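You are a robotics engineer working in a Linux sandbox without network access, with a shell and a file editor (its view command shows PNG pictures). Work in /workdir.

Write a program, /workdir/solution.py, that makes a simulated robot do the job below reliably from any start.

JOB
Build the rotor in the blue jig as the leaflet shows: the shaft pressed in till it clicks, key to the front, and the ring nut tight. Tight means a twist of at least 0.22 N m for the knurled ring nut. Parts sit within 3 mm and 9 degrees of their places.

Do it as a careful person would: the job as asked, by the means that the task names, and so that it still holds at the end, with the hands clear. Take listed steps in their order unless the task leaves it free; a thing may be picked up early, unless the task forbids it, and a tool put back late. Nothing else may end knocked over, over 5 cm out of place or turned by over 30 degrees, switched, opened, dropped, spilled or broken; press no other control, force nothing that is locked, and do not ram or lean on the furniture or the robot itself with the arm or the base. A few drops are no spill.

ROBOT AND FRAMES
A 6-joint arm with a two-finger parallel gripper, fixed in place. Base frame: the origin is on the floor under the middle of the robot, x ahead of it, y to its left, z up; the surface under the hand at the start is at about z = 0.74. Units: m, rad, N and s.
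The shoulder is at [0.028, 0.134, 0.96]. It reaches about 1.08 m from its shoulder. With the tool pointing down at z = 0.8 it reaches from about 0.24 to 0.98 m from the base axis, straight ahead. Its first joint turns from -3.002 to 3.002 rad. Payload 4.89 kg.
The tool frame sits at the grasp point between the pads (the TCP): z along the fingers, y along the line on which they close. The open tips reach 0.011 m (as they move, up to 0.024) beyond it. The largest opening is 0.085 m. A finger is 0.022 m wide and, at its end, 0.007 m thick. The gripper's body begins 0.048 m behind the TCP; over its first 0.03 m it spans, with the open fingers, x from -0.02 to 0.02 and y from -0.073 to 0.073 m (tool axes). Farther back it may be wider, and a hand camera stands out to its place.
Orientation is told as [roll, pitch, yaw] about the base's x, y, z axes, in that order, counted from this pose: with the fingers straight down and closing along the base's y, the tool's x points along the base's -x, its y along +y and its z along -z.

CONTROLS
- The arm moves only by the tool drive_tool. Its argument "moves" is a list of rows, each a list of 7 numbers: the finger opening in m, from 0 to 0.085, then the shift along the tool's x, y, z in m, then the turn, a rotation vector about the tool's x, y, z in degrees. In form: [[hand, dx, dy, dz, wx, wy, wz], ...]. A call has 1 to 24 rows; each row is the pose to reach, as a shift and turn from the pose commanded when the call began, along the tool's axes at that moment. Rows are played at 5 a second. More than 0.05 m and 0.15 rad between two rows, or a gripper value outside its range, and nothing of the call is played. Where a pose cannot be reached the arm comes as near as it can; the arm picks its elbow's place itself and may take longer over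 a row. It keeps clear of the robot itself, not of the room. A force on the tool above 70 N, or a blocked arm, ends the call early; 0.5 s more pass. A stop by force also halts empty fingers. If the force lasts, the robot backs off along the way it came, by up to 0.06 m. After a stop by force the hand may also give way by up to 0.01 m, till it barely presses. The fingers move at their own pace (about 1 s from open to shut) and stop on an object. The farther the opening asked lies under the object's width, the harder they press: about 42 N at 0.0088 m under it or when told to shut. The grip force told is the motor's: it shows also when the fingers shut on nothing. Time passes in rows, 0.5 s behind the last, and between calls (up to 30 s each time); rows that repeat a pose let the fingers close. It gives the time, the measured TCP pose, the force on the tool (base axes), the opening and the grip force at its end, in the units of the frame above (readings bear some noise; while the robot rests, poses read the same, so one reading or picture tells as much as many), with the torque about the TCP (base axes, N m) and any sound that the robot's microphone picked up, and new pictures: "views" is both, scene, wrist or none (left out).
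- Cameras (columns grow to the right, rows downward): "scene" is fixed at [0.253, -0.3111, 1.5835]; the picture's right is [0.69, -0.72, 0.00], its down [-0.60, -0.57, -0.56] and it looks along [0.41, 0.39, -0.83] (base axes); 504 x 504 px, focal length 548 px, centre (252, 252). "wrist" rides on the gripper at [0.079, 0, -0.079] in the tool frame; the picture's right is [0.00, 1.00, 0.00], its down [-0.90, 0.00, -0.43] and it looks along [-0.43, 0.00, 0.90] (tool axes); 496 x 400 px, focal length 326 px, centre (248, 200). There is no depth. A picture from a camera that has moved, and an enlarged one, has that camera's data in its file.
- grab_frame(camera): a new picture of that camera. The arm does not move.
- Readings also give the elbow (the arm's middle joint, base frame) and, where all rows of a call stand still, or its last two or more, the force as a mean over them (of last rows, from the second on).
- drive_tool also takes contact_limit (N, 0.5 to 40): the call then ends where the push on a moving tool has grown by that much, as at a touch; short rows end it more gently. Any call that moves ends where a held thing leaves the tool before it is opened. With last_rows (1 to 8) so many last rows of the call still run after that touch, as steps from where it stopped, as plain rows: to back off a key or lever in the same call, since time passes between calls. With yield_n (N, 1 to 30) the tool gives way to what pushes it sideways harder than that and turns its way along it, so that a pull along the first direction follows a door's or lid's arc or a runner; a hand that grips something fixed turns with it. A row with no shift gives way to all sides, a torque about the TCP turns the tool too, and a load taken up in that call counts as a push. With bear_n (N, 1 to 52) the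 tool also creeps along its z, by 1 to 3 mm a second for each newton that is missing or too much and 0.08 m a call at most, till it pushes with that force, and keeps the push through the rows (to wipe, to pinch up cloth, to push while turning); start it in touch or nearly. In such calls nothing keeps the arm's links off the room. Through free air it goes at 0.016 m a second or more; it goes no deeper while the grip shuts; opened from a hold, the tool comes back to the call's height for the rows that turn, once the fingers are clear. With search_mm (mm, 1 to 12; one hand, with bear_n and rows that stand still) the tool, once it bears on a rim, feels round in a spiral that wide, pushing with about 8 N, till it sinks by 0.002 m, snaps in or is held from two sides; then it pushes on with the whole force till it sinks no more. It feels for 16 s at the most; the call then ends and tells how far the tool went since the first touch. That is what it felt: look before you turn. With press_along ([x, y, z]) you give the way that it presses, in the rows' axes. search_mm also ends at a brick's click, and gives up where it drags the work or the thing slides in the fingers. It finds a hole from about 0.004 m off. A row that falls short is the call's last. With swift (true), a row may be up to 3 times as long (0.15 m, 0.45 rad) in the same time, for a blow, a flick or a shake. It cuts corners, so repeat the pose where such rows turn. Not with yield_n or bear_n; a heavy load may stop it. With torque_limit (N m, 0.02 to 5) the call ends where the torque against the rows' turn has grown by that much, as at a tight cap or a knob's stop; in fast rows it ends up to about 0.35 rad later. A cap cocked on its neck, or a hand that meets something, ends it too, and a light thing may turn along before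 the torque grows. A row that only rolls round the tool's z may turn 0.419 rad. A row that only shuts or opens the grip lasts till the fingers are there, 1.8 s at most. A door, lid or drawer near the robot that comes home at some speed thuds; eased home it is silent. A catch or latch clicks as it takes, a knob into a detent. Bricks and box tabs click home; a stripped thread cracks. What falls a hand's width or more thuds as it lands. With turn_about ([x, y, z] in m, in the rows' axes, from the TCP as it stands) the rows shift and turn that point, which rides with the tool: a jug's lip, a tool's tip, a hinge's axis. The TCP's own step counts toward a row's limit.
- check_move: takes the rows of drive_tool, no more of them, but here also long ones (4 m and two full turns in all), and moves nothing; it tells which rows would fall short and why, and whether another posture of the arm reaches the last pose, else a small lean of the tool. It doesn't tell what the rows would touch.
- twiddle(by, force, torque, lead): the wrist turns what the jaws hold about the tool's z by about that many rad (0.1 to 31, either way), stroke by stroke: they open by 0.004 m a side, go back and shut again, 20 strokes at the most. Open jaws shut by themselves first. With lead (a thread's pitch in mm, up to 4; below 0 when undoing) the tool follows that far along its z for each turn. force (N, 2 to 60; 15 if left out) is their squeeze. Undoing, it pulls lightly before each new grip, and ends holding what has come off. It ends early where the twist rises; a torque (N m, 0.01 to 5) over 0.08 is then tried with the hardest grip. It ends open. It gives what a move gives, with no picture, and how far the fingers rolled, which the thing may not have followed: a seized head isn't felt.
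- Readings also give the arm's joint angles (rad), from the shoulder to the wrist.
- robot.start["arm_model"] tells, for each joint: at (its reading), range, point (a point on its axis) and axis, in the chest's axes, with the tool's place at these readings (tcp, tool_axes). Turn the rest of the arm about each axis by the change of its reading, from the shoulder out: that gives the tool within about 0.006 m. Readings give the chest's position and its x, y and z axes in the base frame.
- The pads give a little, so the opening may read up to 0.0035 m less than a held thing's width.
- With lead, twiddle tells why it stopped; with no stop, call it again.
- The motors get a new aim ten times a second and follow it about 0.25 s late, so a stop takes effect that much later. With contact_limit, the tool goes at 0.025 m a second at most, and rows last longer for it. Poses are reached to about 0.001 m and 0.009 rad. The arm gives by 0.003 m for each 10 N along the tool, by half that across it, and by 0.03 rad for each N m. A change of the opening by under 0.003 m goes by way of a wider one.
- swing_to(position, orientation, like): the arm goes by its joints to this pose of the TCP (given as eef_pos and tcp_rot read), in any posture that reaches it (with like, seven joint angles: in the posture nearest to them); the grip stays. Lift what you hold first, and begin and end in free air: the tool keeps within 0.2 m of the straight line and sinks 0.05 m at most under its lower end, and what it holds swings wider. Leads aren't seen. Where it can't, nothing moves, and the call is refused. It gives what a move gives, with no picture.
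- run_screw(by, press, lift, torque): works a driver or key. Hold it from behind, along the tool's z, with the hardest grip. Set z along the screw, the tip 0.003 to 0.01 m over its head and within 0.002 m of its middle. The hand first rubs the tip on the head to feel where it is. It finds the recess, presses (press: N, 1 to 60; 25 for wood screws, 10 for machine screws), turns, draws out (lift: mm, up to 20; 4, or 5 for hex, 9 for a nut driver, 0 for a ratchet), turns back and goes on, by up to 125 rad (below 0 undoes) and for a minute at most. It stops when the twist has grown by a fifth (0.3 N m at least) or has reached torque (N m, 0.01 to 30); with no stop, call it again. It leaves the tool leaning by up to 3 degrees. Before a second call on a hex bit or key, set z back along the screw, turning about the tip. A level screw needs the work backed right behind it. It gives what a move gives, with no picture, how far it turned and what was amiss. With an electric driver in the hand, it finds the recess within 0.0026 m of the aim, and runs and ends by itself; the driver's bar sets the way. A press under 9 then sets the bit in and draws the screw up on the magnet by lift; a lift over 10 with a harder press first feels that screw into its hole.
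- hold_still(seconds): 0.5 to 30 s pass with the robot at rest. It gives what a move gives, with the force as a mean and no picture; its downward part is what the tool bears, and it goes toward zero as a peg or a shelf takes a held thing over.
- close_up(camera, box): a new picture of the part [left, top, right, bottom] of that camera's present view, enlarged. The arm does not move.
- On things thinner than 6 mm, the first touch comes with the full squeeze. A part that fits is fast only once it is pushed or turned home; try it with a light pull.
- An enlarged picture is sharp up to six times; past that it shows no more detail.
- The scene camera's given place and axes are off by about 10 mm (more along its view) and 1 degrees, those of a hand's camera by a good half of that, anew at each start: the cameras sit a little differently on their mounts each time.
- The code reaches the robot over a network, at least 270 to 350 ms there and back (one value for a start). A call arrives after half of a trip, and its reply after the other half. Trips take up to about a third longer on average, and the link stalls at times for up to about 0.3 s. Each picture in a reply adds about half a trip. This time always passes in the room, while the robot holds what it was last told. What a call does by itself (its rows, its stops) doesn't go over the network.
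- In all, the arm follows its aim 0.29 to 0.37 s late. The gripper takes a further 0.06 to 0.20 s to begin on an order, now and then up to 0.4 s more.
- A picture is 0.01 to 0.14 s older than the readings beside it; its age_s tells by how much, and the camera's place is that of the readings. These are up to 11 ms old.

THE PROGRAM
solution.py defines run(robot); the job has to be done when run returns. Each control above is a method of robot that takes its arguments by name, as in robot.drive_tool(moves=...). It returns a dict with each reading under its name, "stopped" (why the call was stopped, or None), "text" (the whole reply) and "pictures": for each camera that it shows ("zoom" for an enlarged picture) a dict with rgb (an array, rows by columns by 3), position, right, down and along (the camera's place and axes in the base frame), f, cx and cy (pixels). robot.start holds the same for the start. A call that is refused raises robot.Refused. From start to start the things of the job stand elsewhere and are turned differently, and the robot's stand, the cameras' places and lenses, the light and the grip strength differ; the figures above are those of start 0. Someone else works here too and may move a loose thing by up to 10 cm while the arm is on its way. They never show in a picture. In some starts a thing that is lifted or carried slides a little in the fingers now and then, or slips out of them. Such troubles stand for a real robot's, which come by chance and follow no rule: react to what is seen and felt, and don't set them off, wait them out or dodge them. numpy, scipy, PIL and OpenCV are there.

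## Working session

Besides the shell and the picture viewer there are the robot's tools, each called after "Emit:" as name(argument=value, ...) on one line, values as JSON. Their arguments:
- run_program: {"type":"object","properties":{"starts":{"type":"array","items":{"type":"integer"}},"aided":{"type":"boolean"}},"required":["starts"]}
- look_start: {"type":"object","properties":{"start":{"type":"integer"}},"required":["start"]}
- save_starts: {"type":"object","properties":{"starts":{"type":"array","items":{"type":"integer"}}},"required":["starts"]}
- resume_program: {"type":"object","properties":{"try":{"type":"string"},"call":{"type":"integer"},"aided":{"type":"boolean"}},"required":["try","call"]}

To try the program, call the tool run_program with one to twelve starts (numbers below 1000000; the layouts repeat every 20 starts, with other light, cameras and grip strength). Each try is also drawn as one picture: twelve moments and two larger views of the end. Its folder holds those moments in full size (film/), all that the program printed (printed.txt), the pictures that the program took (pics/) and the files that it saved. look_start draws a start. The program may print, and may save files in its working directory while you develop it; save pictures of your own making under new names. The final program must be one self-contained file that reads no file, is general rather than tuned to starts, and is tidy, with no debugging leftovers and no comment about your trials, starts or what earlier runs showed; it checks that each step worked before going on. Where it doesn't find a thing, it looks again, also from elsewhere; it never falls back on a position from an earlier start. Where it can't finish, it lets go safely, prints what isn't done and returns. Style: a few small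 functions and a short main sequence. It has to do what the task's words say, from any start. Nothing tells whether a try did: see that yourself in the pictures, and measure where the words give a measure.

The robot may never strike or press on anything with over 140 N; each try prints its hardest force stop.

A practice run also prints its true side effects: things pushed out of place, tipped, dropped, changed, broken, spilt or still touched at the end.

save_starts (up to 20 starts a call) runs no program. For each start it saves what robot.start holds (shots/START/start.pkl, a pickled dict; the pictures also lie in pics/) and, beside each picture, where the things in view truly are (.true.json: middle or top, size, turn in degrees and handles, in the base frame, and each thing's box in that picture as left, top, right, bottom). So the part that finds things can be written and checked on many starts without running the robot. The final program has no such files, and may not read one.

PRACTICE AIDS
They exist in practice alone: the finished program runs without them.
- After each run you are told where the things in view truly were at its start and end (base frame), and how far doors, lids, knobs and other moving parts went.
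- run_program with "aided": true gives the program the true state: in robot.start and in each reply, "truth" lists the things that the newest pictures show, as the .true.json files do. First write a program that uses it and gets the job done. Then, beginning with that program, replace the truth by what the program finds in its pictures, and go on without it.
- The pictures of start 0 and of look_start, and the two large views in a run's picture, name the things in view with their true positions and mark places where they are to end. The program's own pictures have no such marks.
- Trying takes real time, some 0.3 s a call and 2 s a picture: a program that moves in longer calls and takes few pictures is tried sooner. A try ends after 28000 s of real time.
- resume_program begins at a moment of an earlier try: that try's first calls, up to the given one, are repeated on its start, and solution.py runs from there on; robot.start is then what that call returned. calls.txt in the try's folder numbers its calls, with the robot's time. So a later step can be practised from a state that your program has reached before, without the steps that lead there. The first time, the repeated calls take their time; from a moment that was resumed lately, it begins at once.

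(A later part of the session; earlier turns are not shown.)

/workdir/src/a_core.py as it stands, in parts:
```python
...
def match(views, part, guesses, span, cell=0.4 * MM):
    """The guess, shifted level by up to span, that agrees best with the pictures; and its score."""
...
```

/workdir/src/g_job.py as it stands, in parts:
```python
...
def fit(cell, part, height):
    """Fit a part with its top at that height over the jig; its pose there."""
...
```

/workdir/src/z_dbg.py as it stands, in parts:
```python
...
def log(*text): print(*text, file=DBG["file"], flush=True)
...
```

Emit:
run_program(starts=[28,31,36,37,38,39,40,41,42,43,44,45])

```text
start 28: the program ran to its end; ended at 848 s after 321 calls; force stops 0; side effects: none; picture: runs/022_start28/film.png
truly, at the start (base frame, m): end ring middle [0.521, 0.301, 0.744], turned -98.0 degrees; lamination pack middle [0.411, 0.025, 0.749], turned -5.0 degrees; lamination pack middle [0.687, 0.419, 0.749], turned 140.0 degrees; end ring middle [0.543, -0.051, 0.744], turned -19.0 degrees; magnet block middle [0.64, -0.057, 0.761], turned -90.0 degrees; magnet block middle [0.64, -0.102, 0.761], turned -90.0 degrees; magnet block middle [0.64, -0.147, 0.761], turned -90.0 degrees; magnet block middle [0.64, -0.192, 0.761], turned -90.0 degrees; ball bearing middle [0.744, -0.17, 0.744], turned 4.0 degrees; rotor shaft middle [0.66, 0.26, 0.803], turned -50.0 degrees; knurled ring nut middle [0.411, -0.046, 0.746], turned 61.0 degrees; leaflet middle [0.857, 0.134, 0.873], turned -103.0 degrees
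truly, at the end (base frame, m): end ring middle [0.58, 0.09, 0.832], turned -90.0 degrees; lamination pack middle [0.58, 0.09, 0.801], turned -92.0 degrees; lamination pack middle [0.58, 0.09, 0.819], turned -90.0 degrees; end ring middle [0.58, 0.09, 0.788], turned -88.0 degrees; ball bearing middle [0.58, 0.09, 0.853], turned 4.0 degrees; rotor shaft middle [0.58, 0.09, 0.814], turned -90.0 degrees; knurled ring nut middle [0.58, 0.09, 0.842], turned 38.0 degrees; leaflet middle [0.857, 0.134, 0.873], turned -103.0 degrees
The rotor is built.

start 31: the program ran to its end; ended at 1038 s after 412 calls; force stops 0; side effects: none; picture: runs/022_start31/film.png
truly, at the start (base frame, m): end ring middle [0.651, 0.159, 0.744], turned -92.0 degrees; lamination pack middle [0.518, 0.048, 0.749], turned -68.0 degrees; lamination pack middle [0.524, 0.306, 0.749], turned -54.0 degrees; end ring middle [0.569, -0.155, 0.744], turned -134.0 degrees; magnet block middle [0.74, -0.158, 0.761], turned -90.0 degrees; magnet block middle [0.74, -0.203, 0.761], turned -90.0 degrees; magnet block middle [0.74, -0.248, 0.761], turned -90.0 degrees; magnet block middle [0.74, -0.293, 0.761], turned -90.0 degrees; ball bearing middle [0.753, -0.459, 0.744], turned 15.0 degrees; rotor shaft middle [0.76, 0.16, 0.803], turned -50.0 degrees; knurled ring nut middle [0.667, -0.191, 0.746], turned 45.0 degrees
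truly, at the end (base frame, m): end ring middle [0.68, -0.01, 0.788], turned -91.0 degrees; lamination pack middle [0.68, -0.01, 0.801], turned -92.0 degrees; lamination pack middle [0.68, -0.01, 0.819], turned -91.0 degrees; end ring middle [0.68, -0.01, 0.832], turned -92.0 degrees; ball bearing middle [0.68, -0.01, 0.853], turned 15.0 degrees; rotor shaft middle [0.68, -0.01, 0.814], turned -90.0 degrees; knurled ring nut middle [0.68, -0.01, 0.842], turned 17.0 degrees; leaflet middle [0.996, 0.096, 0.873], turned -87.0 degrees
The rotor is built.

start 36: the program ran to its end; ended at 731 s after 280 calls; force stops 0; side effects: none; picture: runs/022_start36/film.png
truly, at the start (base frame, m): end ring middle [0.545, 0.064, 0.744], turned 20.0 degrees; lamination pack middle [0.589, 0.319, 0.749], turned 17.0 degrees; lamination pack middle [0.525, 0.196, 0.749], turned -88.0 degrees; end ring middle [0.61, -0.101, 0.744], turned -27.0 degrees; magnet block middle [0.74, -0.107, 0.761], turned -90.0 degrees; magnet block middle [0.74, -0.152, 0.761], turned -90.0 degrees; magnet block middle [0.74, -0.197, 0.761], turned -90.0 degrees; magnet block middle [0.74, -0.242, 0.761], turned -90.0 degrees; ball bearing middle [0.499, -0.168, 0.744], turned -114.0 degrees; rotor shaft middle [0.76, 0.21, 0.803], turned -50.0 degrees; knurled ring nut middle [0.607, -0.181, 0.746], turned 160.0 degrees
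truly, at the end (base frame, m): end ring middle [0.68, 0.04, 0.788], turned -92.0 degrees; lamination pack middle [0.68, 0.04, 0.819], turned -91.0 degrees; lamination pack middle [0.68, 0.04, 0.801], turned -90.0 degrees; end ring middle [0.68, 0.04, 0.832], turned -92.0 degrees; ball bearing middle [0.68, 0.04, 0.853], turned -115.0 degrees; rotor shaft middle [0.68, 0.04, 0.814], turned -90.0 degrees; knurled ring nut middle [0.68, 0.04, 0.842], turned 136.0 degrees; leaflet middle [0.981, 0.039, 0.873], turned -87.0 degrees
The rotor is built.

start 37: the program ran to its end; ended at 781 s after 302 calls; force stops 0; side effects: none; picture: runs/022_start37/film.png
truly, at the start (base frame, m): end ring middle [0.378, 0.194, 0.744], turned -132.0 degrees; lamination pack middle [0.499, 0.393, 0.749], turned -85.0 degrees; lamination pack middle [0.642, 0.078, 0.749], turned -113.0 degrees; end ring middle [0.474, -0.01, 0.744], turned 60.0 degrees; magnet block middle [0.59, -0.058, 0.761], turned -90.0 degrees; magnet block middle [0.59, -0.103, 0.761], turned -90.0 degrees; magnet block middle [0.59, -0.148, 0.761], turned -90.0 degrees; magnet block middle [0.59, -0.193, 0.761], turned -90.0 degrees; ball bearing middle [0.444, -0.161, 0.744], turned -78.0 degrees; rotor shaft middle [0.61, 0.26, 0.803], turned -50.0 degrees; knurled ring nut middle [0.456, -0.087, 0.746], turned -84.0 degrees
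truly, at the end (base frame, m): end ring middle [0.53, 0.09, 0.832], turned -90.0 degrees; lamination pack middle [0.53, 0.09, 0.819], turned -90.0 degrees; lamination pack middle [0.53, 0.09, 0.801], turned -90.0 degrees; end ring middle [0.53, 0.09, 0.788], turned -90.0 degrees; ball bearing middle [0.53, 0.09, 0.853], turned -77.0 degrees; rotor shaft middle [0.53, 0.09, 0.814], turned -90.0 degrees; knurled ring nut middle [0.53, 0.09, 0.842], turned -108.0 degrees; leaflet middle [0.832, 0.061, 0.873], turned -94.0 degrees
The rotor is built.

start 38: the program ran to its end; ended at 839 s after 326 calls; force stops 0; side effects: none; picture: runs/022_start38/film.png
truly, at the start (base frame, m): end ring middle [0.537, 0.178, 0.744], turned -79.0 degrees; lamination pack middle [0.528, 0.411, 0.749], turned -7.0 degrees; lamination pack middle [0.483, 0.038, 0.749], turned 98.0 degrees; end ring middle [0.586, -0.104, 0.744], turned 88.0 degrees; magnet block middle [0.69, -0.107, 0.761], turned -90.0 degrees; magnet block middle [0.69, -0.152, 0.761], turned -90.0 degrees; magnet block middle [0.69, -0.197, 0.761], turned -90.0 degrees; magnet block middle [0.69, -0.242, 0.761], turned -90.0 degrees; ball bearing middle [0.763, -0.118, 0.744], turned 15.0 degrees; rotor shaft middle [0.71, 0.21, 0.803], turned -50.0 degrees; knurled ring nut middle [0.532, -0.22, 0.746], turned 77.0 degrees
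truly, at the end (base frame, m): end ring middle [0.63, 0.04, 0.788], turned -92.0 degrees; lamination pack middle [0.63, 0.04, 0.819], turned -91.0 degrees; lamination pack middle [0.63, 0.04, 0.801], turned -90.0 degrees; end ring middle [0.63, 0.04, 0.832], turned -91.0 degrees; ball bearing middle [0.63, 0.04, 0.853], turned 15.0 degrees; rotor shaft middle [0.63, 0.04, 0.814], turned -90.0 degrees; knurled ring nut middle [0.63, 0.04, 0.842], turned -106.0 degrees; leaflet middle [0.94, -0.028, 0.873], turned -85.0 degrees
The rotor is built.

start 39: the program ran to its end; ended at 684 s after 253 calls; force stops 0; side effects: none; picture: runs/022_start39/film.png
truly, at the start (base frame, m): end ring middle [0.55, 0.039, 0.744], turned -39.0 degrees; lamination pack middle [0.432, 0.076, 0.749], turned 23.0 degrees; lamination pack middle [0.624, 0.173, 0.749], turned 178.0 degrees; end ring middle [0.445, -0.159, 0.744], turned 0.0 degrees; magnet block middle [0.64, -0.257, 0.761], turned -90.0 degrees; magnet block middle [0.64, -0.302, 0.761], turned -90.0 degrees; magnet block middle [0.64, -0.347, 0.761], turned -90.0 degrees; magnet block middle [0.64, -0.392, 0.761], turned -90.0 degrees; ball bearing middle [0.474, -0.232, 0.744], turned 139.0 degrees; rotor shaft middle [0.66, 0.06, 0.803], turned -50.0 degrees; knurled ring nut middle [0.537, -0.339, 0.746], turned 97.0 degrees; leaflet middle [0.843, -0.05, 0.873], turned -97.0 degrees
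truly, at the end (base frame, m): end ring middle [0.58, -0.11, 0.832], turned -90.0 degrees; lamination pack middle [0.58, -0.11, 0.801], turned -90.0 degrees; lamination pack middle [0.58, -0.11, 0.819], turned -90.0 degrees; end ring middle [0.58, -0.11, 0.788], turned -90.0 degrees; ball bearing middle [0.58, -0.11, 0.853], turned 139.0 degrees; rotor shaft middle [0.58, -0.11, 0.814], turned -90.0 degrees; knurled ring nut middle [0.58, -0.11, 0.842], turned 72.0 degrees; leaflet middle [0.843, -0.05, 0.873], turned -97.0 degrees
The rotor is built.

start 40: the program ran to its end; ended at 745 s after 299 calls; force stops 0; side effects: none; picture: runs/022_start40/film.png
truly, at the start (base frame, m): end ring middle [0.645, 0.215, 0.744], turned -46.0 degrees; lamination pack middle [0.555, 0.045, 0.749], turned -112.0 degrees; lamination pack middle [0.601, 0.34, 0.749], turned 101.0 degrees; end ring middle [0.594, -0.064, 0.744], turned 15.0 degrees; magnet block middle [0.74, -0.108, 0.761], turned -90.0 degrees; magnet block middle [0.74, -0.153, 0.761], turned -90.0 degrees; magnet block middle [0.74, -0.198, 0.761], turned -90.0 degrees; magnet block middle [0.74, -0.243, 0.761], turned -90.0 degrees; ball bearing middle [0.659, -0.254, 0.744], turned 132.0 degrees; rotor shaft middle [0.76, 0.21, 0.803], turned -50.0 degrees; knurled ring nut middle [0.512, -0.181, 0.746], turned 84.0 degrees
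truly, at the end (base frame, m): end ring middle [0.68, 0.04, 0.832], turned -91.0 degrees; lamination pack middle [0.68, 0.04, 0.801], turned -91.0 degrees; lamination pack middle [0.68, 0.04, 0.819], turned -91.0 degrees; end ring middle [0.68, 0.04, 0.788], turned -90.0 degrees; ball bearing middle [0.68, 0.04, 0.853], turned 132.0 degrees; rotor shaft middle [0.68, 0.04, 0.814], turned -90.0 degrees; knurled ring nut middle [0.68, 0.04, 0.842], turned 59.0 degrees; leaflet middle [0.982, 0.122, 0.873], turned -90.0 degrees
The rotor is built.

start 41: the program ran to its end; ended at 704 s after 265 calls; force stops 0; side effects: none; picture: runs/022_start41/film.png
truly, at the start (base frame, m): end ring middle [0.549, -0.046, 0.744], turned -9.0 degrees; lamination pack middle [0.655, 0.229, 0.749], turned -118.0 degrees; lamination pack middle [0.799, -0.042, 0.749], turned 71.0 degrees; end ring middle [0.645, -0.227, 0.744], turned -120.0 degrees; magnet block middle [0.74, -0.207, 0.761], turned -90.0 degrees; magnet block middle [0.74, -0.252, 0.761], turned -90.0 degrees; magnet block middle [0.74, -0.297, 0.761], turned -90.0 degrees; magnet block middle [0.74, -0.342, 0.761], turned -90.0 degrees; ball bearing middle [0.589, -0.407, 0.744], turned 72.0 degrees; rotor shaft middle [0.76, 0.11, 0.803], turned -50.0 degrees; knurled ring nut middle [0.522, -0.271, 0.746], turned 108.0 degrees
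truly, at the end (base frame, m): end ring middle [0.68, -0.06, 0.788], turned -91.0 degrees; lamination pack middle [0.68, -0.06, 0.819], turned -91.0 degrees; lamination pack middle [0.68, -0.06, 0.801], turned -91.0 degrees; end ring middle [0.68, -0.06, 0.832], turned -91.0 degrees; ball bearing middle [0.68, -0.06, 0.853], turned 73.0 degrees; rotor shaft middle [0.68, -0.06, 0.814], turned -90.0 degrees; knurled ring nut middle [0.68, -0.06, 0.842], turned 80.0 degrees; leaflet middle [0.975, -0.129, 0.873], turned -94.0 degrees
The rotor is built.

start 42: the program ran to its end; ended at 642 s after 236 calls; force stops 0; side effects: none; picture: runs/022_start42/film.png
truly, at the start (base frame, m): end ring middle [0.547, 0.029, 0.744], turned -58.0 degrees; lamination pack middle [0.55, 0.17, 0.749], turned 149.0 degrees; lamination pack middle [0.454, -0.126, 0.749], turned -142.0 degrees; end ring middle [0.513, -0.227, 0.744], turned -87.0 degrees; magnet block middle [0.64, -0.257, 0.761], turned -90.0 degrees; magnet block middle [0.64, -0.302, 0.761], turned -90.0 degrees; magnet block middle [0.64, -0.347, 0.761], turned -90.0 degrees; magnet block middle [0.64, -0.392, 0.761], turned -90.0 degrees; ball bearing middle [0.742, -0.428, 0.744], turned -106.0 degrees; rotor shaft middle [0.66, 0.06, 0.803], turned -50.0 degrees; knurled ring nut middle [0.537, -0.297, 0.746], turned 120.0 degrees
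truly, at the end (base frame, m): end ring middle [0.58, -0.11, 0.832], turned -91.0 degrees; lamination pack middle [0.58, -0.11, 0.819], turned -91.0 degrees; lamination pack middle [0.58, -0.11, 0.801], turned -92.0 degrees; end ring middle [0.58, -0.11, 0.788], turned -88.0 degrees; ball bearing middle [0.58, -0.11, 0.853], turned -106.0 degrees; rotor shaft middle [0.58, -0.11, 0.814], turned -90.0 degrees; knurled ring nut middle [0.58, -0.11, 0.842], turned 91.0 degrees; leaflet middle [0.846, -0.075, 0.873], turned -98.0 degrees
The rotor is built.

start 43: the program ran to its end; ended at 819 s after 309 calls; force stops 0; side effects: none; picture: runs/022_start43/film.png
truly, at the start (base frame, m): lamination pack middle [0.419, -0.014, 0.749], turned 24.0 degrees; end ring middle [0.5, -0.108, 0.744], turned 18.0 degrees; magnet block middle [0.64, -0.158, 0.761], turned -90.0 degrees; magnet block middle [0.64, -0.203, 0.761], turned -90.0 degrees; magnet block middle [0.64, -0.248, 0.761], turned -90.0 degrees; magnet block middle [0.64, -0.293, 0.761], turned -90.0 degrees; ball bearing middle [0.413, -0.292, 0.744], turned -22.0 degrees; rotor shaft middle [0.66, 0.16, 0.803], turned -50.0 degrees; knurled ring nut middle [0.447, -0.208, 0.746], turned 92.0 degrees
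truly, at the end (base frame, m): end ring middle [0.58, -0.01, 0.832], turned -91.0 degrees; lamination pack middle [0.58, -0.01, 0.801], turned -91.0 degrees; lamination pack middle [0.58, -0.01, 0.819], turned -91.0 degrees; end ring middle [0.58, -0.01, 0.788], turned -91.0 degrees; ball bearing middle [0.58, -0.01, 0.853], turned -21.0 degrees; rotor shaft middle [0.58, -0.01, 0.814], turned -90.0 degrees; knurled ring nut middle [0.58, -0.01, 0.842], turned 63.0 degrees; leaflet middle [0.81, -0.118, 0.873], turned -78.0 degrees
The rotor is built.

start 44: the program ran to its end; ended at 983 s after 298 calls; force stops 0; side effects: none; picture: runs/022_start44/film.png
truly, at the start (base frame, m): end ring middle [0.613, 0.094, 0.744], turned 87.0 degrees; lamination pack middle [0.786, -0.018, 0.749], turned 116.0 degrees; lamination pack middle [0.66, 0.243, 0.749], turned 176.0 degrees; end ring middle [0.579, -0.175, 0.744], turned -95.0 degrees; magnet block middle [0.74, -0.207, 0.761], turned -90.0 degrees; magnet block middle [0.74, -0.252, 0.761], turned -90.0 degrees; magnet block middle [0.74, -0.297, 0.761], turned -90.0 degrees; magnet block middle [0.74, -0.342, 0.761], turned -90.0 degrees; ball bearing middle [0.8, -0.389, 0.744], turned -156.0 degrees; rotor shaft middle [0.76, 0.11, 0.803], turned -50.0 degrees; knurled ring nut middle [0.641, -0.348, 0.746], turned 46.0 degrees
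truly, at the end (base frame, m): end ring middle [0.613, 0.094, 0.744], turned 87.0 degrees; lamination pack middle [0.576, -0.123, 0.77], turned 55.0 degrees; lamination pack middle [0.679, -0.059, 0.787], turned -90.0 degrees; end ring middle [0.587, -0.127, 0.775], turned 55.0 degrees; magnet block middle [0.74, -0.207, 0.761], turned -90.0 degrees; magnet block middle [0.74, -0.252, 0.761], turned -90.0 degrees; magnet block middle [0.74, -0.297, 0.761], turned -90.0 degrees; magnet block middle [0.74, -0.342, 0.761], turned -90.0 degrees; ball bearing middle [0.8, -0.389, 0.744], turned -156.0 degrees; rotor shaft middle [0.567, -0.12, 0.766], turned 57.0 degrees; knurled ring nut middle [0.641, -0.348, 0.746], turned 46.0 degrees; leaflet middle [1.008, -0.071, 0.873], turned -88.0 degrees
Stopped: no lamination pack was found. Not done: upper pack, magnet 1, magnet 2, magnet 3, magnet 4, upper end ring, ring nut, ball bearing.

start 45: the program ran to its end; ended at 1452 s after 499 calls; force stops 0; side effects: none; picture: runs/022_start45/film.png
truly, at the start (base frame, m): end ring middle [0.49, -0.066, 0.744], turned -75.0 degrees; lamination pack middle [0.741, -0.067, 0.749], turned -88.0 degrees; lamination pack middle [0.601, 0.187, 0.749], turned 12.0 degrees; end ring middle [0.539, -0.266, 0.744], turned 152.0 degrees; magnet block middle [0.69, -0.257, 0.761], turned -90.0 degrees; magnet block middle [0.69, -0.302, 0.761], turned -90.0 degrees; magnet block middle [0.69, -0.347, 0.761], turned -90.0 degrees; magnet block middle [0.69, -0.392, 0.761], turned -90.0 degrees; ball bearing middle [0.762, -0.377, 0.744], turned -118.0 degrees; rotor shaft middle [0.71, 0.06, 0.803], turned -50.0 degrees; knurled ring nut middle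 [0.634, -0.248, 0.746], turned 87.0 degrees; leaflet middle [0.935, 0.004, 0.873], turned -84.0 degrees
truly, at the end (base frame, m): end ring middle [0.63, -0.11, 0.788], turned -92.0 degrees; lamination pack middle [0.63, -0.11, 0.801], turned -90.0 degrees; lamination pack middle [0.63, -0.11, 0.819], turned -92.0 degrees; end ring middle [0.63, -0.11, 0.832], turned -91.0 degrees; ball bearing middle [0.63, -0.11, 0.853], turned -118.0 degrees; rotor shaft middle [0.63, -0.11, 0.814], turned -90.0 degrees; knurled ring nut middle [0.63, -0.11, 0.842], turned 60.0 degrees; leaflet middle [0.935, 0.004, 0.873], turned -84.0 degrees
The rotor is built.
```

```bash
cd /workdir; awk '/fit009/{p=1} p' runs/022_start44/log.txt | cut -c1-230 | head -150
```

```text
fit009 find shaft: [761.0, 110.5, 857.6, -0.0, -0.0, -140.1] share 0.86
grip [761.0, 110.5, 859.8, 0.0, 0.0, 39.9] clearance 0.015
   t=57.0 [761.0, 110.8, 895.0, 0.0, -0.1, 40.4] F[0.2, 0.3, -0.6] M[-0.04, -0.01, -0.06] w=21.7 g=0.0  
fit010 near shaft: [761.0, 110.6, 857.6, -0.0, -0.0, -140.1] share 0.93
   t=60.1 [761.3, 110.3, 859.0, 0.0, 0.0, 39.8] F[-0.7, 0.0, -0.1] M[-0.05, 0.0, 0.0] w=21.7 g=0.0  
   t=62.1 [761.2, 110.4, 859.9, -0.0, -0.1, 39.8] F[0.0, -0.2, 2.6] M[0.02, -0.03, 0.02] w=9.7 g=29.2  
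   t=65.2 [680.3, -59.5, 897.3, -0.4, -0.2, 0.2] F[-0.9, -0.3, -1.2] M[-0.03, -0.01, 0.0] w=9.7 g=28.7  
fit011 held shaft [-0.1, -0.2, -2.2, -0.1, -0.4, -179.7] was [-0.1, 0.0, -2.3, -0.0, -0.1, -179.9]: [680.1, -59.5, 895.2, 0.3, -0.2, -179.5] share 0.93
   t=67.5 [681.3, -59.9, 897.0, -0.0, -0.4, -0.3] F[1.5, -0.2, -0.9] M[0.04, -0.01, -0.02] w=9.7 g=28.7  
   t=68.6 [681.3, -59.9, 897.0, -0.0, -0.4, -0.3] F[-0.5, 0.3, -1.5] M[0.01, 0.01, 0.0] w=9.7 g=29.2  
   t=69.8 [680.3, -59.3, 896.6, -0.0, -0.4, -0.3] F[0.9, -0.4, -1.7] M[-0.01, 0.01, -0.03] w=9.7 g=29.1  
   t=70.9 [680.3, -59.3, 896.6, -0.0, -0.4, -0.3] F[-0.3, -0.1, -1.2] M[0.01, 0.01, -0.02] w=9.7 g=29.0  
   t=72.1 [681.4, -59.9, 896.1, -0.0, -0.4, -0.3] F[-0.4, 0.5, -1.4] M[0.01, 0.0, 0.0] w=9.7 g=29.2  
at mouth [-0.57  0.2   0.89  1.73]
   t=75.0 [681.3, -59.7, 870.9, 0.0, -0.3, -0.3] F[-2.2, 0.5, 2.7] M[0.03, 0.03, -0.02] w=9.7 g=28.8  {'heard': 'snap'}
short by -0.2 [-0.24 -0.   26.08  1.73]
   t=76.8 [681.3, -59.8, 868.9, 0.0, -0.3, -0.3] F[1.0, -0.2, 0.2] M[-0.03, -0.01, 0.01] w=21.7 g=0.1  
   t=79.0 [681.0, -59.5, 914.9, 0.0, -0.3, -0.3] F[0.7, -0.1, 0.5] M[0.01, 0.01, 0.04] w=21.7 g=0.1  
fit012 seated shaft [-0.1, -0.1, 0.4, -0.0, -0.0, -0.4]: [680.9, -59.6, 869.2, -0.0, 0.0, 179.7] share 0.95
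   t=84.2 [582.8, -173.6, 915.5, 0.1, 0.4, -50.0] F[-0.2, -0.3, -1.1] M[0.0, 0.04, -0.02] w=85.0 g=0.1  
   t=89.4 [582.3, -173.1, 915.3, -0.1, 0.4, 49.9] F[-0.1, 0.0, 0.1] M[0.02, 0.0, 0.01] w=85.0 g=0.0  
fit013 inspect end ring level=True posture 0 of [1.0, 0.28, 0.29]: [579.6, -175.2, 748.0, -0.0, 0.0, 175.1] share 1.00
grip [579.6, -175.2, 760.9, 0.0, 0.0, -5.0] clearance 0.015
   t=96.3 [580.2, -174.3, 779.5, 0.1, 0.0, -4.8] F[0.7, 0.2, -0.2] M[-0.01, 0.0, 0.02] w=69.6 g=0.1  
fit014 near end ring: [579.6, -175.1, 748.0, -0.0, 0.0, 174.9] share 0.88
   t=98.6 [579.1, -175.3, 760.6, 0.1, 0.0, -5.2] F[0.2, 0.0, -0.2] M[0.06, 0.0, 0.02] w=69.6 g=0.0  
   t=100.6 [579.2, -175.2, 760.8, 0.1, 0.0, -5.3] F[-0.1, -0.3, 0.4] M[0.01, 0.02, -0.01] w=57.9 g=28.5  
   t=103.7 [680.1, -59.2, 895.9, 0.3, -0.3, 0.2] F[-0.8, -0.5, -1.6] M[-0.01, 0.01, -0.01] w=57.9 g=28.1  
fit015 held end ring [-0.1, -0.1, -12.6, 0.1, -0.1, -180.0] was [0.3, 0.0, -12.8, 0.1, -0.0, -179.8]: [680.3, -59.5, 883.3, -0.2, 0.2, -179.8] share 0.99
   t=105.8 [680.2, -59.2, 895.4, -0.2, -0.1, 0.2] F[0.3, 0.3, -1.1] M[0.01, 0.02, -0.04] w=57.9 g=28.1  
   t=107.0 [681.1, -59.7, 895.6, -0.2, -0.1, 0.2] F[-1.3, -0.1, -1.5] M[0.0, 0.0, 0.03] w=57.9 g=28.1  
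at mouth [-0.27  0.23 -0.09 -1.91]
   t=112.8 [680.3, -59.5, 823.4, -0.2, -0.1, 0.2] F[-0.1, -0.6, -2.0] M[0.02, 0.01, -0.02] w=57.9 g=28.4  
short by -2.5 [ 0.53  0.03 72.11 -1.91]
   t=114.5 [680.3, -59.5, 823.6, -0.2, -0.1, 0.2] F[-1.2, 0.0, 0.1] M[0.0, 0.02, 0.01] w=69.8 g=0.1  
   t=117.0 [681.3, -60.9, 914.9, 0.0, 0.1, -0.3] F[-0.4, -0.6, 0.3] M[0.03, -0.01, 0.01] w=69.8 g=0.0  
fit016 seated end ring [0.5, -0.2, 1.3, -0.0, 0.0, 0.8]: [680.3, -59.5, 793.1, -0.0, 0.0, -179.1] share 0.98
   t=121.4 [790.8, -14.6, 914.8, 0.3, 0.3, -49.8] F[0.7, -0.6, 0.0] M[0.01, -0.01, -0.01] w=85.2 g=0.0  
   t=126.7 [790.6, -14.6, 915.6, 0.1, 0.2, 49.7] F[0.4, 0.0, 0.7] M[0.02, 0.0, 0.01] w=85.2 g=0.0  
fit017 inspect lamination pack level=True posture 0 of [0.99, 0.37]: [786.9, -17.8, 758.0, -0.0, -0.0, 26.4] share 0.99
grip [786.9, -17.8, 764.7, 0.0, 0.0, -75.0] clearance 0.015
   t=134.7 [787.1, -18.0, 792.0, -0.2, -0.1, -74.7] F[-0.6, -0.6, -0.1] M[-0.01, -0.02, 0.02] w=70.2 g=0.1  
fit018 near lamination pack: [786.8, -17.6, 758.0, -0.0, -0.0, 26.4] share 0.96
   t=137.4 [786.9, -18.1, 762.4, -0.2, -0.1, -75.2] F[0.2, 0.5, -0.2] M[0.01, -0.01, 0.0] w=70.2 g=0.0  
   t=139.8 [786.7, -18.1, 762.5, -0.2, -0.1, -75.2] F[-0.2, 0.4, 0.5] M[-0.03, -0.03, 0.0] w=58.0 g=29.3  
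   t=143.7 [740.6, -36.2, 907.2, -0.1, -0.3, -8.5] F[0.9, 0.7, -2.0] M[-0.02, -0.01, 0.02] w=58.0 g=28.4  
   t=147.7 [680.3, -59.7, 896.6, -0.2, -0.4, 78.6] F[0.1, 0.6, -2.4] M[0.03, -0.02, -0.01] w=58.0 g=28.4  
fit019 held lamination pack [-0.7, -0.2, -4.5, 0.1, -0.3, 101.7] was [-0.4, 0.0, -4.5, 0.1, -0.2, 101.6]: [680.5, -60.4, 892.1, -0.2, 0.0, -179.8] share 0.96
   t=149.8 [680.9, -58.6, 897.8, -0.6, 0.2, 78.6] F[0.2, 0.7, -2.7] M[0.02, 0.01, 0.01] w=58.0 g=28.7  
at mouth [-0.33 -0.21 -0.48 -2.47]
   t=153.4 [681.1, -58.9, 858.7, -0.6, 0.2, 78.6] F[-0.2, 0.1, -3.1] M[0.01, 0.01, -0.01] w=58.0 g=27.9  
   t=156.7 [680.9, -59.1, 823.5, -0.6, 0.2, 78.6] F[0.1, -1.5, -2.8] M[0.0, -0.03, 0.04] w=58.0 g=28.6  
short by -2.4 [-0.33  0.29 73.82 -2.47]
   t=158.4 [680.9, -59.1, 823.6, -0.6, 0.2, 78.6] F[-0.5, -0.5, -0.3] M[0.01, 0.0, -0.01] w=70.3 g=0.1  
   t=163.0 [680.6, -59.5, 915.2, 0.0, 0.0, -0.1] F[0.3, 0.2, 0.5] M[-0.01, -0.01, 0.01] w=70.3 g=0.2  
fit020 seated lamination pack [0.3, 0.0, 0.7, -0.0, -0.0, 0.5]: [680.5, -59.7, 810.5, -0.0, 0.0, -179.4] share 0.98
   t=167.4 [662.9, 246.5, 916.3, -0.1, 0.4, -50.0] F[-0.1, -0.5, -0.2] M[-0.02, 0.0, -0.01] w=85.0 g=0.1  
   t=172.7 [663.5, 245.8, 914.9, -0.1, -0.2, 49.9] F[0.3, 0.3, 0.3] M[-0.02, 0.01, 0.0] w=85.0 g=0.1  
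fit021 inspect lamination pack level=True posture 0 of [1.0, 0.34]: [661.3, 243.0, 758.0, -0.0, -0.0, 85.9] share 1.00
grip [661.3, 243.0, 764.7, 0.0, 0.0, -45.0] clearance 0.015
   t=179.9 [661.3, 242.3, 788.8, -0.2, -0.3, -44.9] F[-0.3, 0.3, 0.2] M[-0.03, 0.0, 0.0] w=70.6 g=0.1  
fit022 near lamination pack: [660.9, 243.2, 758.0, -0.0, 0.0, 85.9] share 0.96
   t=182.4 [660.9, 243.9, 765.2, -0.2, -0.3, -44.9] F[-0.2, -0.5, 0.7] M[-0.06, 0.0, 0.0] w=70.6 g=0.1  
   t=184.8 [660.8, 243.8, 765.2, -0.2, -0.3, -44.9] F[-0.3, 0.2, 0.8] M[0.04, -0.05, -0.01] w=57.5 g=28.2  
   t=190.0 [681.2, -61.2, 899.5, 0.2, -0.4, 49.2] F[0.3, 0.1, -2.7] M[0.01, 0.02, -0.01] w=57.5 g=28.6  
fit023 held lamination pack [0.6, -0.2, -12.3, 0.3, -0.5, 130.6] was [0.5, 0.0, -7.2, 0.1, -0.4, 130.8]: [681.9, -60.8, 887.0, -0.2, -0.4, 179.8] share 0.97
   t=192.2 [679.5, -60.1, 905.2, -0.2, -0.5, 49.7] F[0.6, 0.1, -2.8] M[-0.04, 0.04, 0.03] w=57.5 g=28.5  
   t=193.3 [679.9, -59.3, 905.5, -0.2, -0.5, 49.7] F[-0.6, 0.1, -3.4] M[-0.01, -0.04, 0.03] w=57.5 g=28.3  
   t=194.5 [680.4, -60.5, 904.9, -0.2, -0.5, 49.7] F[-0.4, -0.4, -1.8] M[0.01, 0.01, 0.04] w=57.5 g=28.7  
   t=195.7 [680.4, -60.4, 905.0, -0.2, -0.5, 49.7] F[0.2, 0.1, -2.5] M[0.03, 0.01, -0.01] w=57.5 g=28.4  
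at mouth [-0.22  0.31  0.18 -2.88]
   t=200.1 [680.4, -60.0, 861.2, -0.2, -0.5, 49.7] F[0.0, -1.1, 0.3] M[0.01, 0.02, -0.01] w=17.4 g=1.3 stopped in row 17: the held thing left the tool; the commanded pose is now the measured on 
SLIPPED lamination pack
   t=203.7 [680.7, -59.6, 914.6, -0.1, -0.1, 0.0] F[-0.8, 0.2, -8.1] M[0.02, -0.04, 0.06] w=10.3 g=28.5  {'heard': 'pop'}
fit024 seated lamination pack [1.8, 0.3, 2.5, -0.0, 0.0, 4.6]: [679.0, -59.9, 830.3, -0.0, 0.0, -175.2] share 0.20
fit025 seated lamination pack [-0.2, 0.2, 42.1, 0.0, -0.0, -47.6]: [681.0, -59.9, 869.9, -0.0, 0.0, 132.5] share 0.77
grip [681.0, -59.9, 876.6, 0.0, 0.0, -25.0] clearance 0.015
   t=209.8 [681.5, -59.7, 901.8, 0.0, 0.0, -24.9] F[0.1, 1.0, 0.5] M[-0.01, 0.03, -0.01] w=70.2 g=0.2  
fit026 near lamination pack: [679.7, -59.1, 869.9, -0.0, 0.0, 133.9] share 0.16
   t=212.9 [680.3, -59.5, 914.9, 0.1, -0.1, -0.1] F[-0.2, 0.5, -0.5] M[0.02, -0.05, 0.03] w=70.2 g=0.1  
fit027 seated lamination pack [3.5, 0.8, 4.1, 0.0, 0.0, -2.7]: [677.3, -60.5, 831.9, -0.0, 0.0, 177.4] share 0.17
fit028 seated lamination pack [-3.6, -0.8, 18.5, 0.0, -0.0, -49.3]: [684.4, -58.8, 846.3, -0.0, 0.0, 130.8] share 0.79
grip [684.4, -58.8, 853.0, 0.0, 0.0, -25.0] clearance 0.015
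   t=218.0 [684.3, -58.8, 879.1, 0.0, 0.2, -25.0] F[0.2, -0.3, 0.8] M[0.0, -0.02, 0.03] w=70.2 g=0.0  
fit029 near lamination pack: [684.3, -58.8, 846.3, 0.0, 0.0, 131.3] share 0.62
   t=220.7 [684.2, -59.7, 852.3, 0.0, 0.3, -24.5] F[0.0, 0.7, 0.6] M[0.01, -0.04, 0.0] w=70.2 g=0.0  
   t=222.7 [684.2, -59.6, 852.4, 0.0, 0.3, -24.5] F[-0.2, 0.2, 0.0] M[-0.04, 0.03, -0.01] w=58.0 g=29.0  
   t=226.2 [681.6, -59.4, 899.6, -0.2, 0.3, 24.3] F[0.5, 0.4, -3.6] M[-0.01, 0.0, 0.02] w=58.0 g=28.2  
fit030 held lamination pack [-0.6, 0.0, -6.0, 1.5, -0.8, 155.4] was [-0.2, 0.0, -6.1, -0.1, 0.3, 155.8]: [680.9, -59.8, 893.4, 1.8, -1.0, 179.7] share 0.98
   t=228.6 [681.2, -59.8, 898.4, 1.1, -1.2, 24.8] F[-0.7, 0.4, -2.8] M[0.01, -0.01, 0.03] w=58.0 g=29.0  
at mouth [ 0.07  0.18  0.47 -1.47]
   t=231.8 [681.3, -59.0, 874.8, 1.2, -1.2, 24.8] F[0.7, 1.4, -3.0] M[0.04, 0.04, 0.02] w=58.0 g=28.9 stopped in row 11: the force on the tool changed by as much as was asked; the commanded po 
short by 41.0 [-0.01 -0.66 24.07 -1.47]
   t=233.7 [681.2, -59.6, 899.0, 1.1, -1.2, 24.8] F[-0.4, -0.2, -1.9] M[0.0, 0.03, 0.02] w=58.0 g=28.8  
fit031 held lamination pack [-0.4, -0.1, -5.7, 1.5, -1.8, 155.4] was [-0.6, 0.0, -6.0, 1.5, -0.8, 155.4]: [680.9, -59.6, 893.2, 0.0, -1.1, -179.7] share 0.98
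   t=235.8 [681.0, -59.6, 898.9, 0.6, -2.2, 24.8] F[0.3, 0.3, -3.4] M[-0.05, 0.01, 0.0] w=58.0 g=28.7  
at mouth [-0.01  0.02 -0.28 -2.51]
   t=239.0 [680.0, -59.7, 875.0, 0.7, -2.2, 24.8] F[-0.1, 0.3, -1.8] M[0.0, 0.03, -0.03] w=58.0 g=28.7 stopped in row 12: the force on the tool changed by as much as was asked; the commanded po 
short by 41.5 [ 1.01  0.08 23.62 -2.51]
   t=256.5 [680.6, -59.6, 873.4, 0.7, -2.5, 24.8] F[0.2, 1.0, 6.0] M[0.06, 0.08, -0.01] w=58.0 g=29.1  {'the tool went since the first touch': [0.0006, 0.0, -0.0014]}
searched, short by 39.9 t: 256.5
eef_pos: [0.6798, -0.0597, 0.8734]
tcp_rot: [0.012, -0.044, 0.433]
force: [0.2, 1.0, 6.0]
mean force: [-0.79, 0.89, 5.13]
moment: [0.06, 0.08, -0.01]
grip_width: 0.058
grasp_force: 29.1
joint angles: [-0.328, 0.447, 0.0, 1.754, 2.224, 1.532, -0.761]
elbow: [0.2364, -0.053, 1.3445]
joints allow a turn about the tool's z of: [3.665, -2.269]
the tool went since the first touch: [0.0006, 0.0, -0.0014]
chest position: [-0.0002, 0.0001, 0.9599]
chest axes: [[1.0, 0.0, 0.0001], [0.0, 1.0, 0.0], [-0.0001, 0.0, 1.0]]
   t=258.7 [681.0, -60.3, 895.7, 0.6, -2.4, 24.8] F[0.0, -0.4, -1.9] M[-0.01, -0.01, 0.0] w=58.0 g=28.8  
fit032 held lamination pack [0.5, -0.2, -5.3, 2.6, -6.4, 155.5] was [-0.4, -0.1, -5.7, 1.5, -1.8, 155.4]: [681.8, -60.2, 890.5, 1.0, -4.4, -179.6] share 0.98
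   t=260.9 [679.4, -60.0, 897.9, -0.4, -6.7, 24.5] F[0.1, -0.4, -1.8] M[0.02, 0.0, -0.01] w=58.0 g=28.5  
at mouth [0.29 0.13 0.18 0.04]
   t=264.1 [680.0, -59.6, 873.9, -0.3, -6.6, 24.5] F[0.6, 0.5, -2.8] M[0.0, 0.03, -0.03] w=58.0 g=28.7 stopped in row 12: the force on the tool changed by as much as was asked; the commanded po 
short by 40.9 [-0.24 -0.29 24.19  0.04]
   t=281.7 [678.6, -63.6, 873.1, -0.5, -7.0, 24.5] F[-0.1, 1.0, 5.1] M[0.06, -0.02, 0.02] w=58.0 g=28.7  {'the tool went since the first touch': [-0.002, -0.0038, -0.0006]}
searched, short by 40.1 t: 281.7
eef_pos: [0.6778, -0.0637, 0.8731]
tcp_rot: [-0.008, -0.122, 0.428]
force: [-0.1, 1.0, 5.1]
mean force: [-0.58, 1.15, 5.22]
moment: [0.06, -0.02, 0.02]
grip_width: 0.058
grasp_force: 28.7
joint angles: [-0.353, 0.419, 0.0, 1.824, 2.335, 1.491, -0.775]
elbow: [0.2239, -0.0533, 1.3489]
joints allow a turn about the tool's z of: [3.84, -2.269]
the tool went since the first touch: [-0.002, -0.0038, -0.0006]
chest position: [-0.0002, 0.0001, 0.9599]
chest axes: [[1.0, 0.0, 0.0001], [0.0, 1.0, 0.0], [-0.0001, 0.0, 1.0]]
   t=283.9 [678.7, -63.3, 895.3, -0.4, -6.7, 24.5] F[-0.2, -0.6, -2.7] M[-0.01, 0.03, -0.03] w=58.0 g=28.3  
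   t=287.4 [683.4, -59.4, 945.2, 0.1, 0.3, -24.6] F[1.1, 0.4, -3.2] M[0.0, 0.02, -0.03] w=58.0 g=27.9  
   t=290.1 [683.7, -59.3, 910.2, 0.0, 0.3, -24.5] F[0.3, 1.1, -1.9] M[0.04, -0.01, 0.0] w=58.0 g=28.4 stopped in row 6: the force on the tool changed by as much as was asked; the commanded pos 
   t=291.9 [683.7, -59.3, 910.2, 0.1, 0.3, -24.5] F[-0.2, -1.3, -0.3] M[0.01, 0.0, -0.03] w=70.7 g=0.0  
   t=294.5 [680.8, -60.2, 914.9, 0.1, 0.2, -0.2] F[-0.4, 0.7, 0.6] M[-0.01, 0.0, -0.01] w=70.7 g=0.1  
fit033 seated lamination pack [-4.0, -1.3, -6.3, 0.0, -0.0, -3.0]: [684.8, -58.3, 821.5, -0.0, 0.0, 177.2] share 0.12
fit034 seated lamination pack [2.0, -0.3, 12.8, -0.0, 0.0, -58.9]: [678.8, -59.4, 840.6, -0.0, 0.0, 121.2] share 0.18
   t=298.8 [678.9, -59.0, 1077.3, 0.0, 0.1, -0.2] F[-0.5, -1.0, -0.3] M[0.03, -0.02, -0.02] w=70.7 g=0.0  
   t=302.4 [728.9, -340.6, 1075.0, -0.2, 22.4, -0.2] F[0.1, 0.3, -0.4] M[-0.01, 0.04, 0.03] w=85.4 g=0.2  {'out of reach, approached as far as the arm can': 'row 10 (row 10: joint 3 at its end (1 is at the shoulder); short by 0.03
   t=305.9 [732.1, -90.2, 1075.9, 0.2, 25.0, 0.3] F[-0.1, -0.2, 0.8] M[-0.05, 0.02, 0.0] w=85.4 g=0.1  
   t=309.5 [733.4, 191.1, 1076.1, 0.2, 25.0, 0.3] F[-0.1, -0.5, 0.2] M[0.0, 0.0, 0.01] w=85.4 g=0.1  
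things 4 [('other', [705, -58]), ('ring nut', [644, -346]), ('tray', [742, -274]), ('stand', [764, 114]), ('lamination pack', [616, 95]), ('ball bearing', [802, -387]), ('stand', [568, -127])]
   t=314.4 [615.5, 94.6, 916.1, -0.1, 0.0, -50.0] F[0.7, 0.0, 0.1] M[-0.01, -0.01, -0.01] w=85.4 g=0.1  
   t=319.7 [616.5, 95.2, 915.2, 0.0, 0.0, 49.9] F[-0.4, -0.1, 0.4] M[0.02, 0.01, -0.02] w=85.4 g=0.1  
fit035 inspect lamination pack level=True posture 0 of [0.27, 0.21]: [610.9, 92.4, 758.0, -0.0, 0.0, -9.4] share 0.27
```

View /workdir/runs/022_start44/film.png

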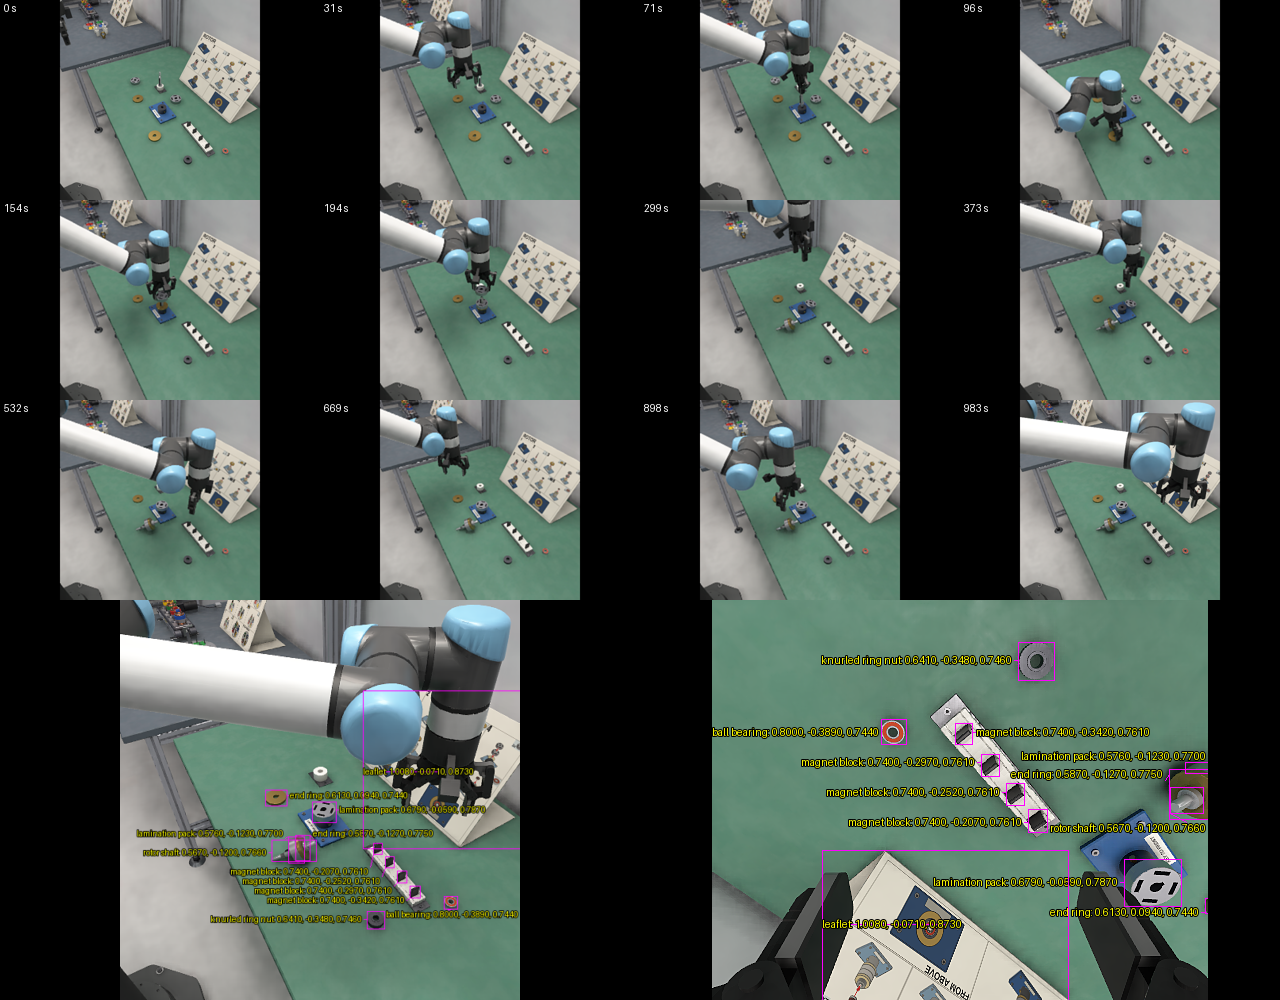

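```bash
cd /workdir && cat > sumlog.sh <<'E'
#!/bin/bash
# short digest of runs' logs
for d in "$@"; do echo "== $d"; grep -E "^(short|searched|wring|SLIPPED|relocate|turn up|likely|things)|fit.* (inspect|slot|seated)|heard" $d/log.txt | sed -E "s/np.float64//g" | awk '
/^short/{printf "s%s ", $3; next}
/^searched/{printf "SEARCH%s ", $4; next}
/slot ridge/{printf "[ridge %s sh %s] ", $4, $NF; next}
/^wring/{printf "w%s/%s ", substr($(NF-1),1,1), $NF; next}
/heard/{n=split($0,a,"heard"); gsub(/[:}\047]/,"",a[2]); printf "<%s> ", a[2]; next}
/^things/{printf "SURVEY "; next}
/^likely/{printf "LIKELY "; next}
/^relocate/{printf "RELOC "; next}
/^turn up/{printf "TURNUP "; next}
/^SLIPPED/{printf "%s ", $0; next}
/ seated /{printf "(seat %s) ", $NF; next}
/ inspect /{match($0,/posture [0-9]/); printf "\n  %s %s %s p%s %s ", $1, $3, ($0~/level=True/?"L":"T"), substr($0,RSTART+8,1), $NF; next}
'; echo; done
E
chmod +x sumlog.sh; ./sumlog.sh runs/022_start{28,31,38,43,45}
```

```text
== runs/022_start28
SURVEY SURVEY SURVEY < snap> s14.2 < pop> < snap> s0.7 (seat 0.92) 
  fit015 end L p0 1.00 s-1.3 (seat 0.94) 
  fit019 lamination L p0 0.97 SLIPPED lamination pack (seat 0.15) (seat 0.15) SURVEY 
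  fit023 lamination L p0 1.00 s-2.7 (seat 0.95) 
  fit027 lamination L p0 0.97 < thud> SLIPPED lamination pack (seat 0.19) (seat 0.18) SURVEY SURVEY LIKELY 
  fit031 lamination L p0 0.46 
  fit032 lamination T p0 0.86 RELOC 
  fit033 lamination L p0 1.00 s0.4 (seat 0.94) s-2.4 [ridge 1.0 sh 0.56] [ridge 5.0 sh 1.00] s-2.0 [ridge 6.0 sh 1.00] s-2.2 [ridge 1.6 sh 0.56] [ridge 6.1 sh 1.00] s-0.9 [ridge 6.0 sh 1.00] SURVEY 
  fit055 end L p0 0.98 s0.5 (seat 0.84) 
  fit059 ring L p0 0.98 s11.0 wF/0.03 wF/0.01 wT/-0.29 wT/-0.44 wT/0.38 (seat 0.88) 
  fit063 ball L p0 1.00 s-0.4 (seat 1.00) 
== runs/022_start31
SURVEY SURVEY SURVEY < snap> s-0.2 (seat 0.96) 
  fit013 end L p0 1.00 s-2.5 (seat 0.95) 
  fit017 lamination L p0 1.00 SLIPPED lamination pack (seat 0.18) (seat 0.19) SURVEY 
  fit021 lamination L p0 1.00 s-1.0 (seat 0.99) 
  fit025 lamination L p0 1.00 s0.5 (seat 0.98) s-1.6 [ridge 7.8 sh 1.00] s-2.2 [ridge 8.0 sh 1.00] s-1.7 [ridge 6.7 sh 1.00] [ridge 1.0 sh 1.00] SURVEY [ridge 1.0 sh 1.00] SURVEY [ridge 1.0 sh 1.00] SURVEY [ridge 0.9 sh 1.00] SURVEY [ridge 0.9 sh 1.00] SURVEY [ridge 0.9 sh 1.00] SURVEY [ridge 1.0 sh 1.00] SURVEY [ridge 0.9 sh 1.00] SURVEY s-2.0 [ridge 7.6 sh 1.00] 
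  fit069 end L p0 1.00 s0.4 (seat 0.85) 
  fit073 ring L p0 0.98 s10.8 wF/0.03 wF/0.04 wT/-0.32 wT/-0.32 wF/0.28 wF/0.23 wF/0.23 wF/0.26 wF/0.32 wF/0.27 (seat 0.86) 
  fit077 ball L p0 1.00 s-0.3 (seat 1.00) 
== runs/022_start38
SURVEY SURVEY SURVEY < snap> s-0.1 (seat 0.96) 
  fit013 end L p0 1.00 SLIPPED end ring (seat 0.24) (seat 0.24) SURVEY 
  fit017 end L p0 1.00 s-1.1 (seat 0.90) 
  fit021 lamination L p0 0.25 
  fit022 lamination T p0 0.50 
  fit023 lamination L p0 1.00 s-1.5 (seat 0.99) 
  fit027 lamination L p0 0.26 
  fit028 lamination T p0 0.49 
  fit029 lamination L p0 1.00 s0.3 (seat 0.97) s-1.7 [ridge 6.3 sh 1.00] s-0.8 [ridge 5.1 sh 1.00] s-1.5 [ridge 5.7 sh 1.00] s-2.3 [ridge 5.8 sh 1.00] SURVEY LIKELY 
  fit049 end L p0 1.00 s0.5 (seat 0.82) 
  fit053 ring L p0 0.97 s9.7 wF/0.05 wF/0.02 wT/-0.25 wT/-0.18 wF/0.2 wF/0.21 wF/0.18 wF/0.21 wF/0.2 wF/0.24 (seat 0.86) 
  fit057 ball L p0 1.00 s-0.5 (seat 1.00) 
== runs/022_start43
SURVEY SURVEY SURVEY < snap> s-0.3 (seat 0.93) 
  fit013 end L p0 1.00 SLIPPED end ring (seat 0.37) (seat 0.37) SURVEY 
  fit017 end L p0 1.00 s-1.7 (seat 0.93) 
  fit021 lamination L p0 0.26 
  fit022 lamination T p0 0.49 
  fit023 lamination L p0 1.00 s-3.0 (seat 0.99) 
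  fit027 lamination L p0 0.27 
  fit028 lamination T p0 0.51 
  fit029 lamination L p0 1.00 s0.5 (seat 0.93) s-1.6 [ridge 5.3 sh 1.00] s-3.9 [ridge 3.0 sh 1.00] s-0.7 [ridge 6.9 sh 1.00] s-2.4 [ridge 7.2 sh 1.00] SURVEY LIKELY 
  fit050 end L p0 1.00 s0.6 (seat 0.77) 
  fit054 ring L p0 1.00 s11.0 wF/0.05 wF/0.03 wT/-0.43 wT/-0.45 wF/0.33 wF/0.28 wF/0.27 wF/0.3 wT/0.4 (seat 0.86) SURVEY LIKELY 
  fit058 ball L p0 1.00 s-0.3 (seat 1.00) 
== runs/022_start45
SURVEY SURVEY SURVEY < snap> s0.4 (seat 0.94) 
  fit013 end L p0 1.00 s-1.2 (seat 0.83) 
  fit017 lamination L p0 0.99 SLIPPED lamination pack (seat 0.14) (seat 0.19) SURVEY 
  fit021 lamination L p0 0.99 s-2.9 (seat 0.97) 
  fit025 lamination L p0 1.00 < thud> SLIPPED lamination pack (seat 0.23) (seat 0.26) SURVEY 
  fit029 lamination L p0 1.00 s0.7 (seat 0.97) s-2.3 [ridge 5.9 sh 0.94] s-1.3 [ridge 5.6 sh 1.00] < thud> SLIPPED magnet [ridge 0.7 sh 1.00] SURVEY s-1.4 [ridge 6.0 sh 1.00] SURVEY LIKELY 
  fit048 magnet L p0 0.74 
  fit049 magnet T p0 0.84 RELOC 
  fit050 magnet L p0 0.00 
  fit051 magnet T p0 0.00 
  fit052 magnet L p1 0.79 
  fit053 magnet T p1 0.79 RELOC 
  fit054 magnet L p0 0.00 
  fit055 magnet T p0 0.00 
  fit056 magnet L p0 0.59 
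  fit057 magnet T p1 0.61 
  fit058 magnet L p1 0.69 
  fit059 magnet T p1 0.69 
  fit060 magnet L p1 0.88 
  fit061 magnet T p1 0.88 RELOC 
  fit062 magnet L p0 0.00 
  fit063 magnet T p0 0.00 
  fit064 magnet L p2 0.48 
  fit065 magnet T p2 0.54 
  fit066 magnet L p0 0.49 
  fit067 magnet T p0 0.49 
  fit068 magnet L p1 0.67 
  fit069 magnet T p0 0.82 RELOC 
  fit070 magnet L p0 0.01 
  fit071 magnet T p0 0.01 SURVEY LIKELY 
  fit072 magnet L p0 1.00 RELOC < thud> SLIPPED magnet [ridge 0.8 sh 1.00] SURVEY SURVEY LIKELY 
  fit074 magnet L p0 0.88 
  fit075 magnet T p0 0.88 RELOC 
  fit076 magnet L p0 1.00 TURNUP 
  fit077 magnet L p2 0.86 
  fit078 magnet T p2 0.92 RELOC 
  fit079 magnet L p2 0.85 
  fit080 magnet T p2 0.92 RELOC 
  fit081 magnet L p2 0.86 
  fit082 magnet T p2 0.86 s-1.7 [ridge 5.0 sh 1.00] 
  fit086 end L p2 0.04 
  fit087 end T p2 0.04 SURVEY 
  fit088 end L p0 1.00 s0.7 (seat 0.82) 
  fit092 ring L p0 0.97 s10.7 wF/0.06 wF/0.0 wT/-0.19 wT/-0.25 wF/0.26 wF/0.35 wT/0.36 (seat 0.88) 
  fit096 ball L p0 1.00 s-0.2 (seat 1.00) 
```

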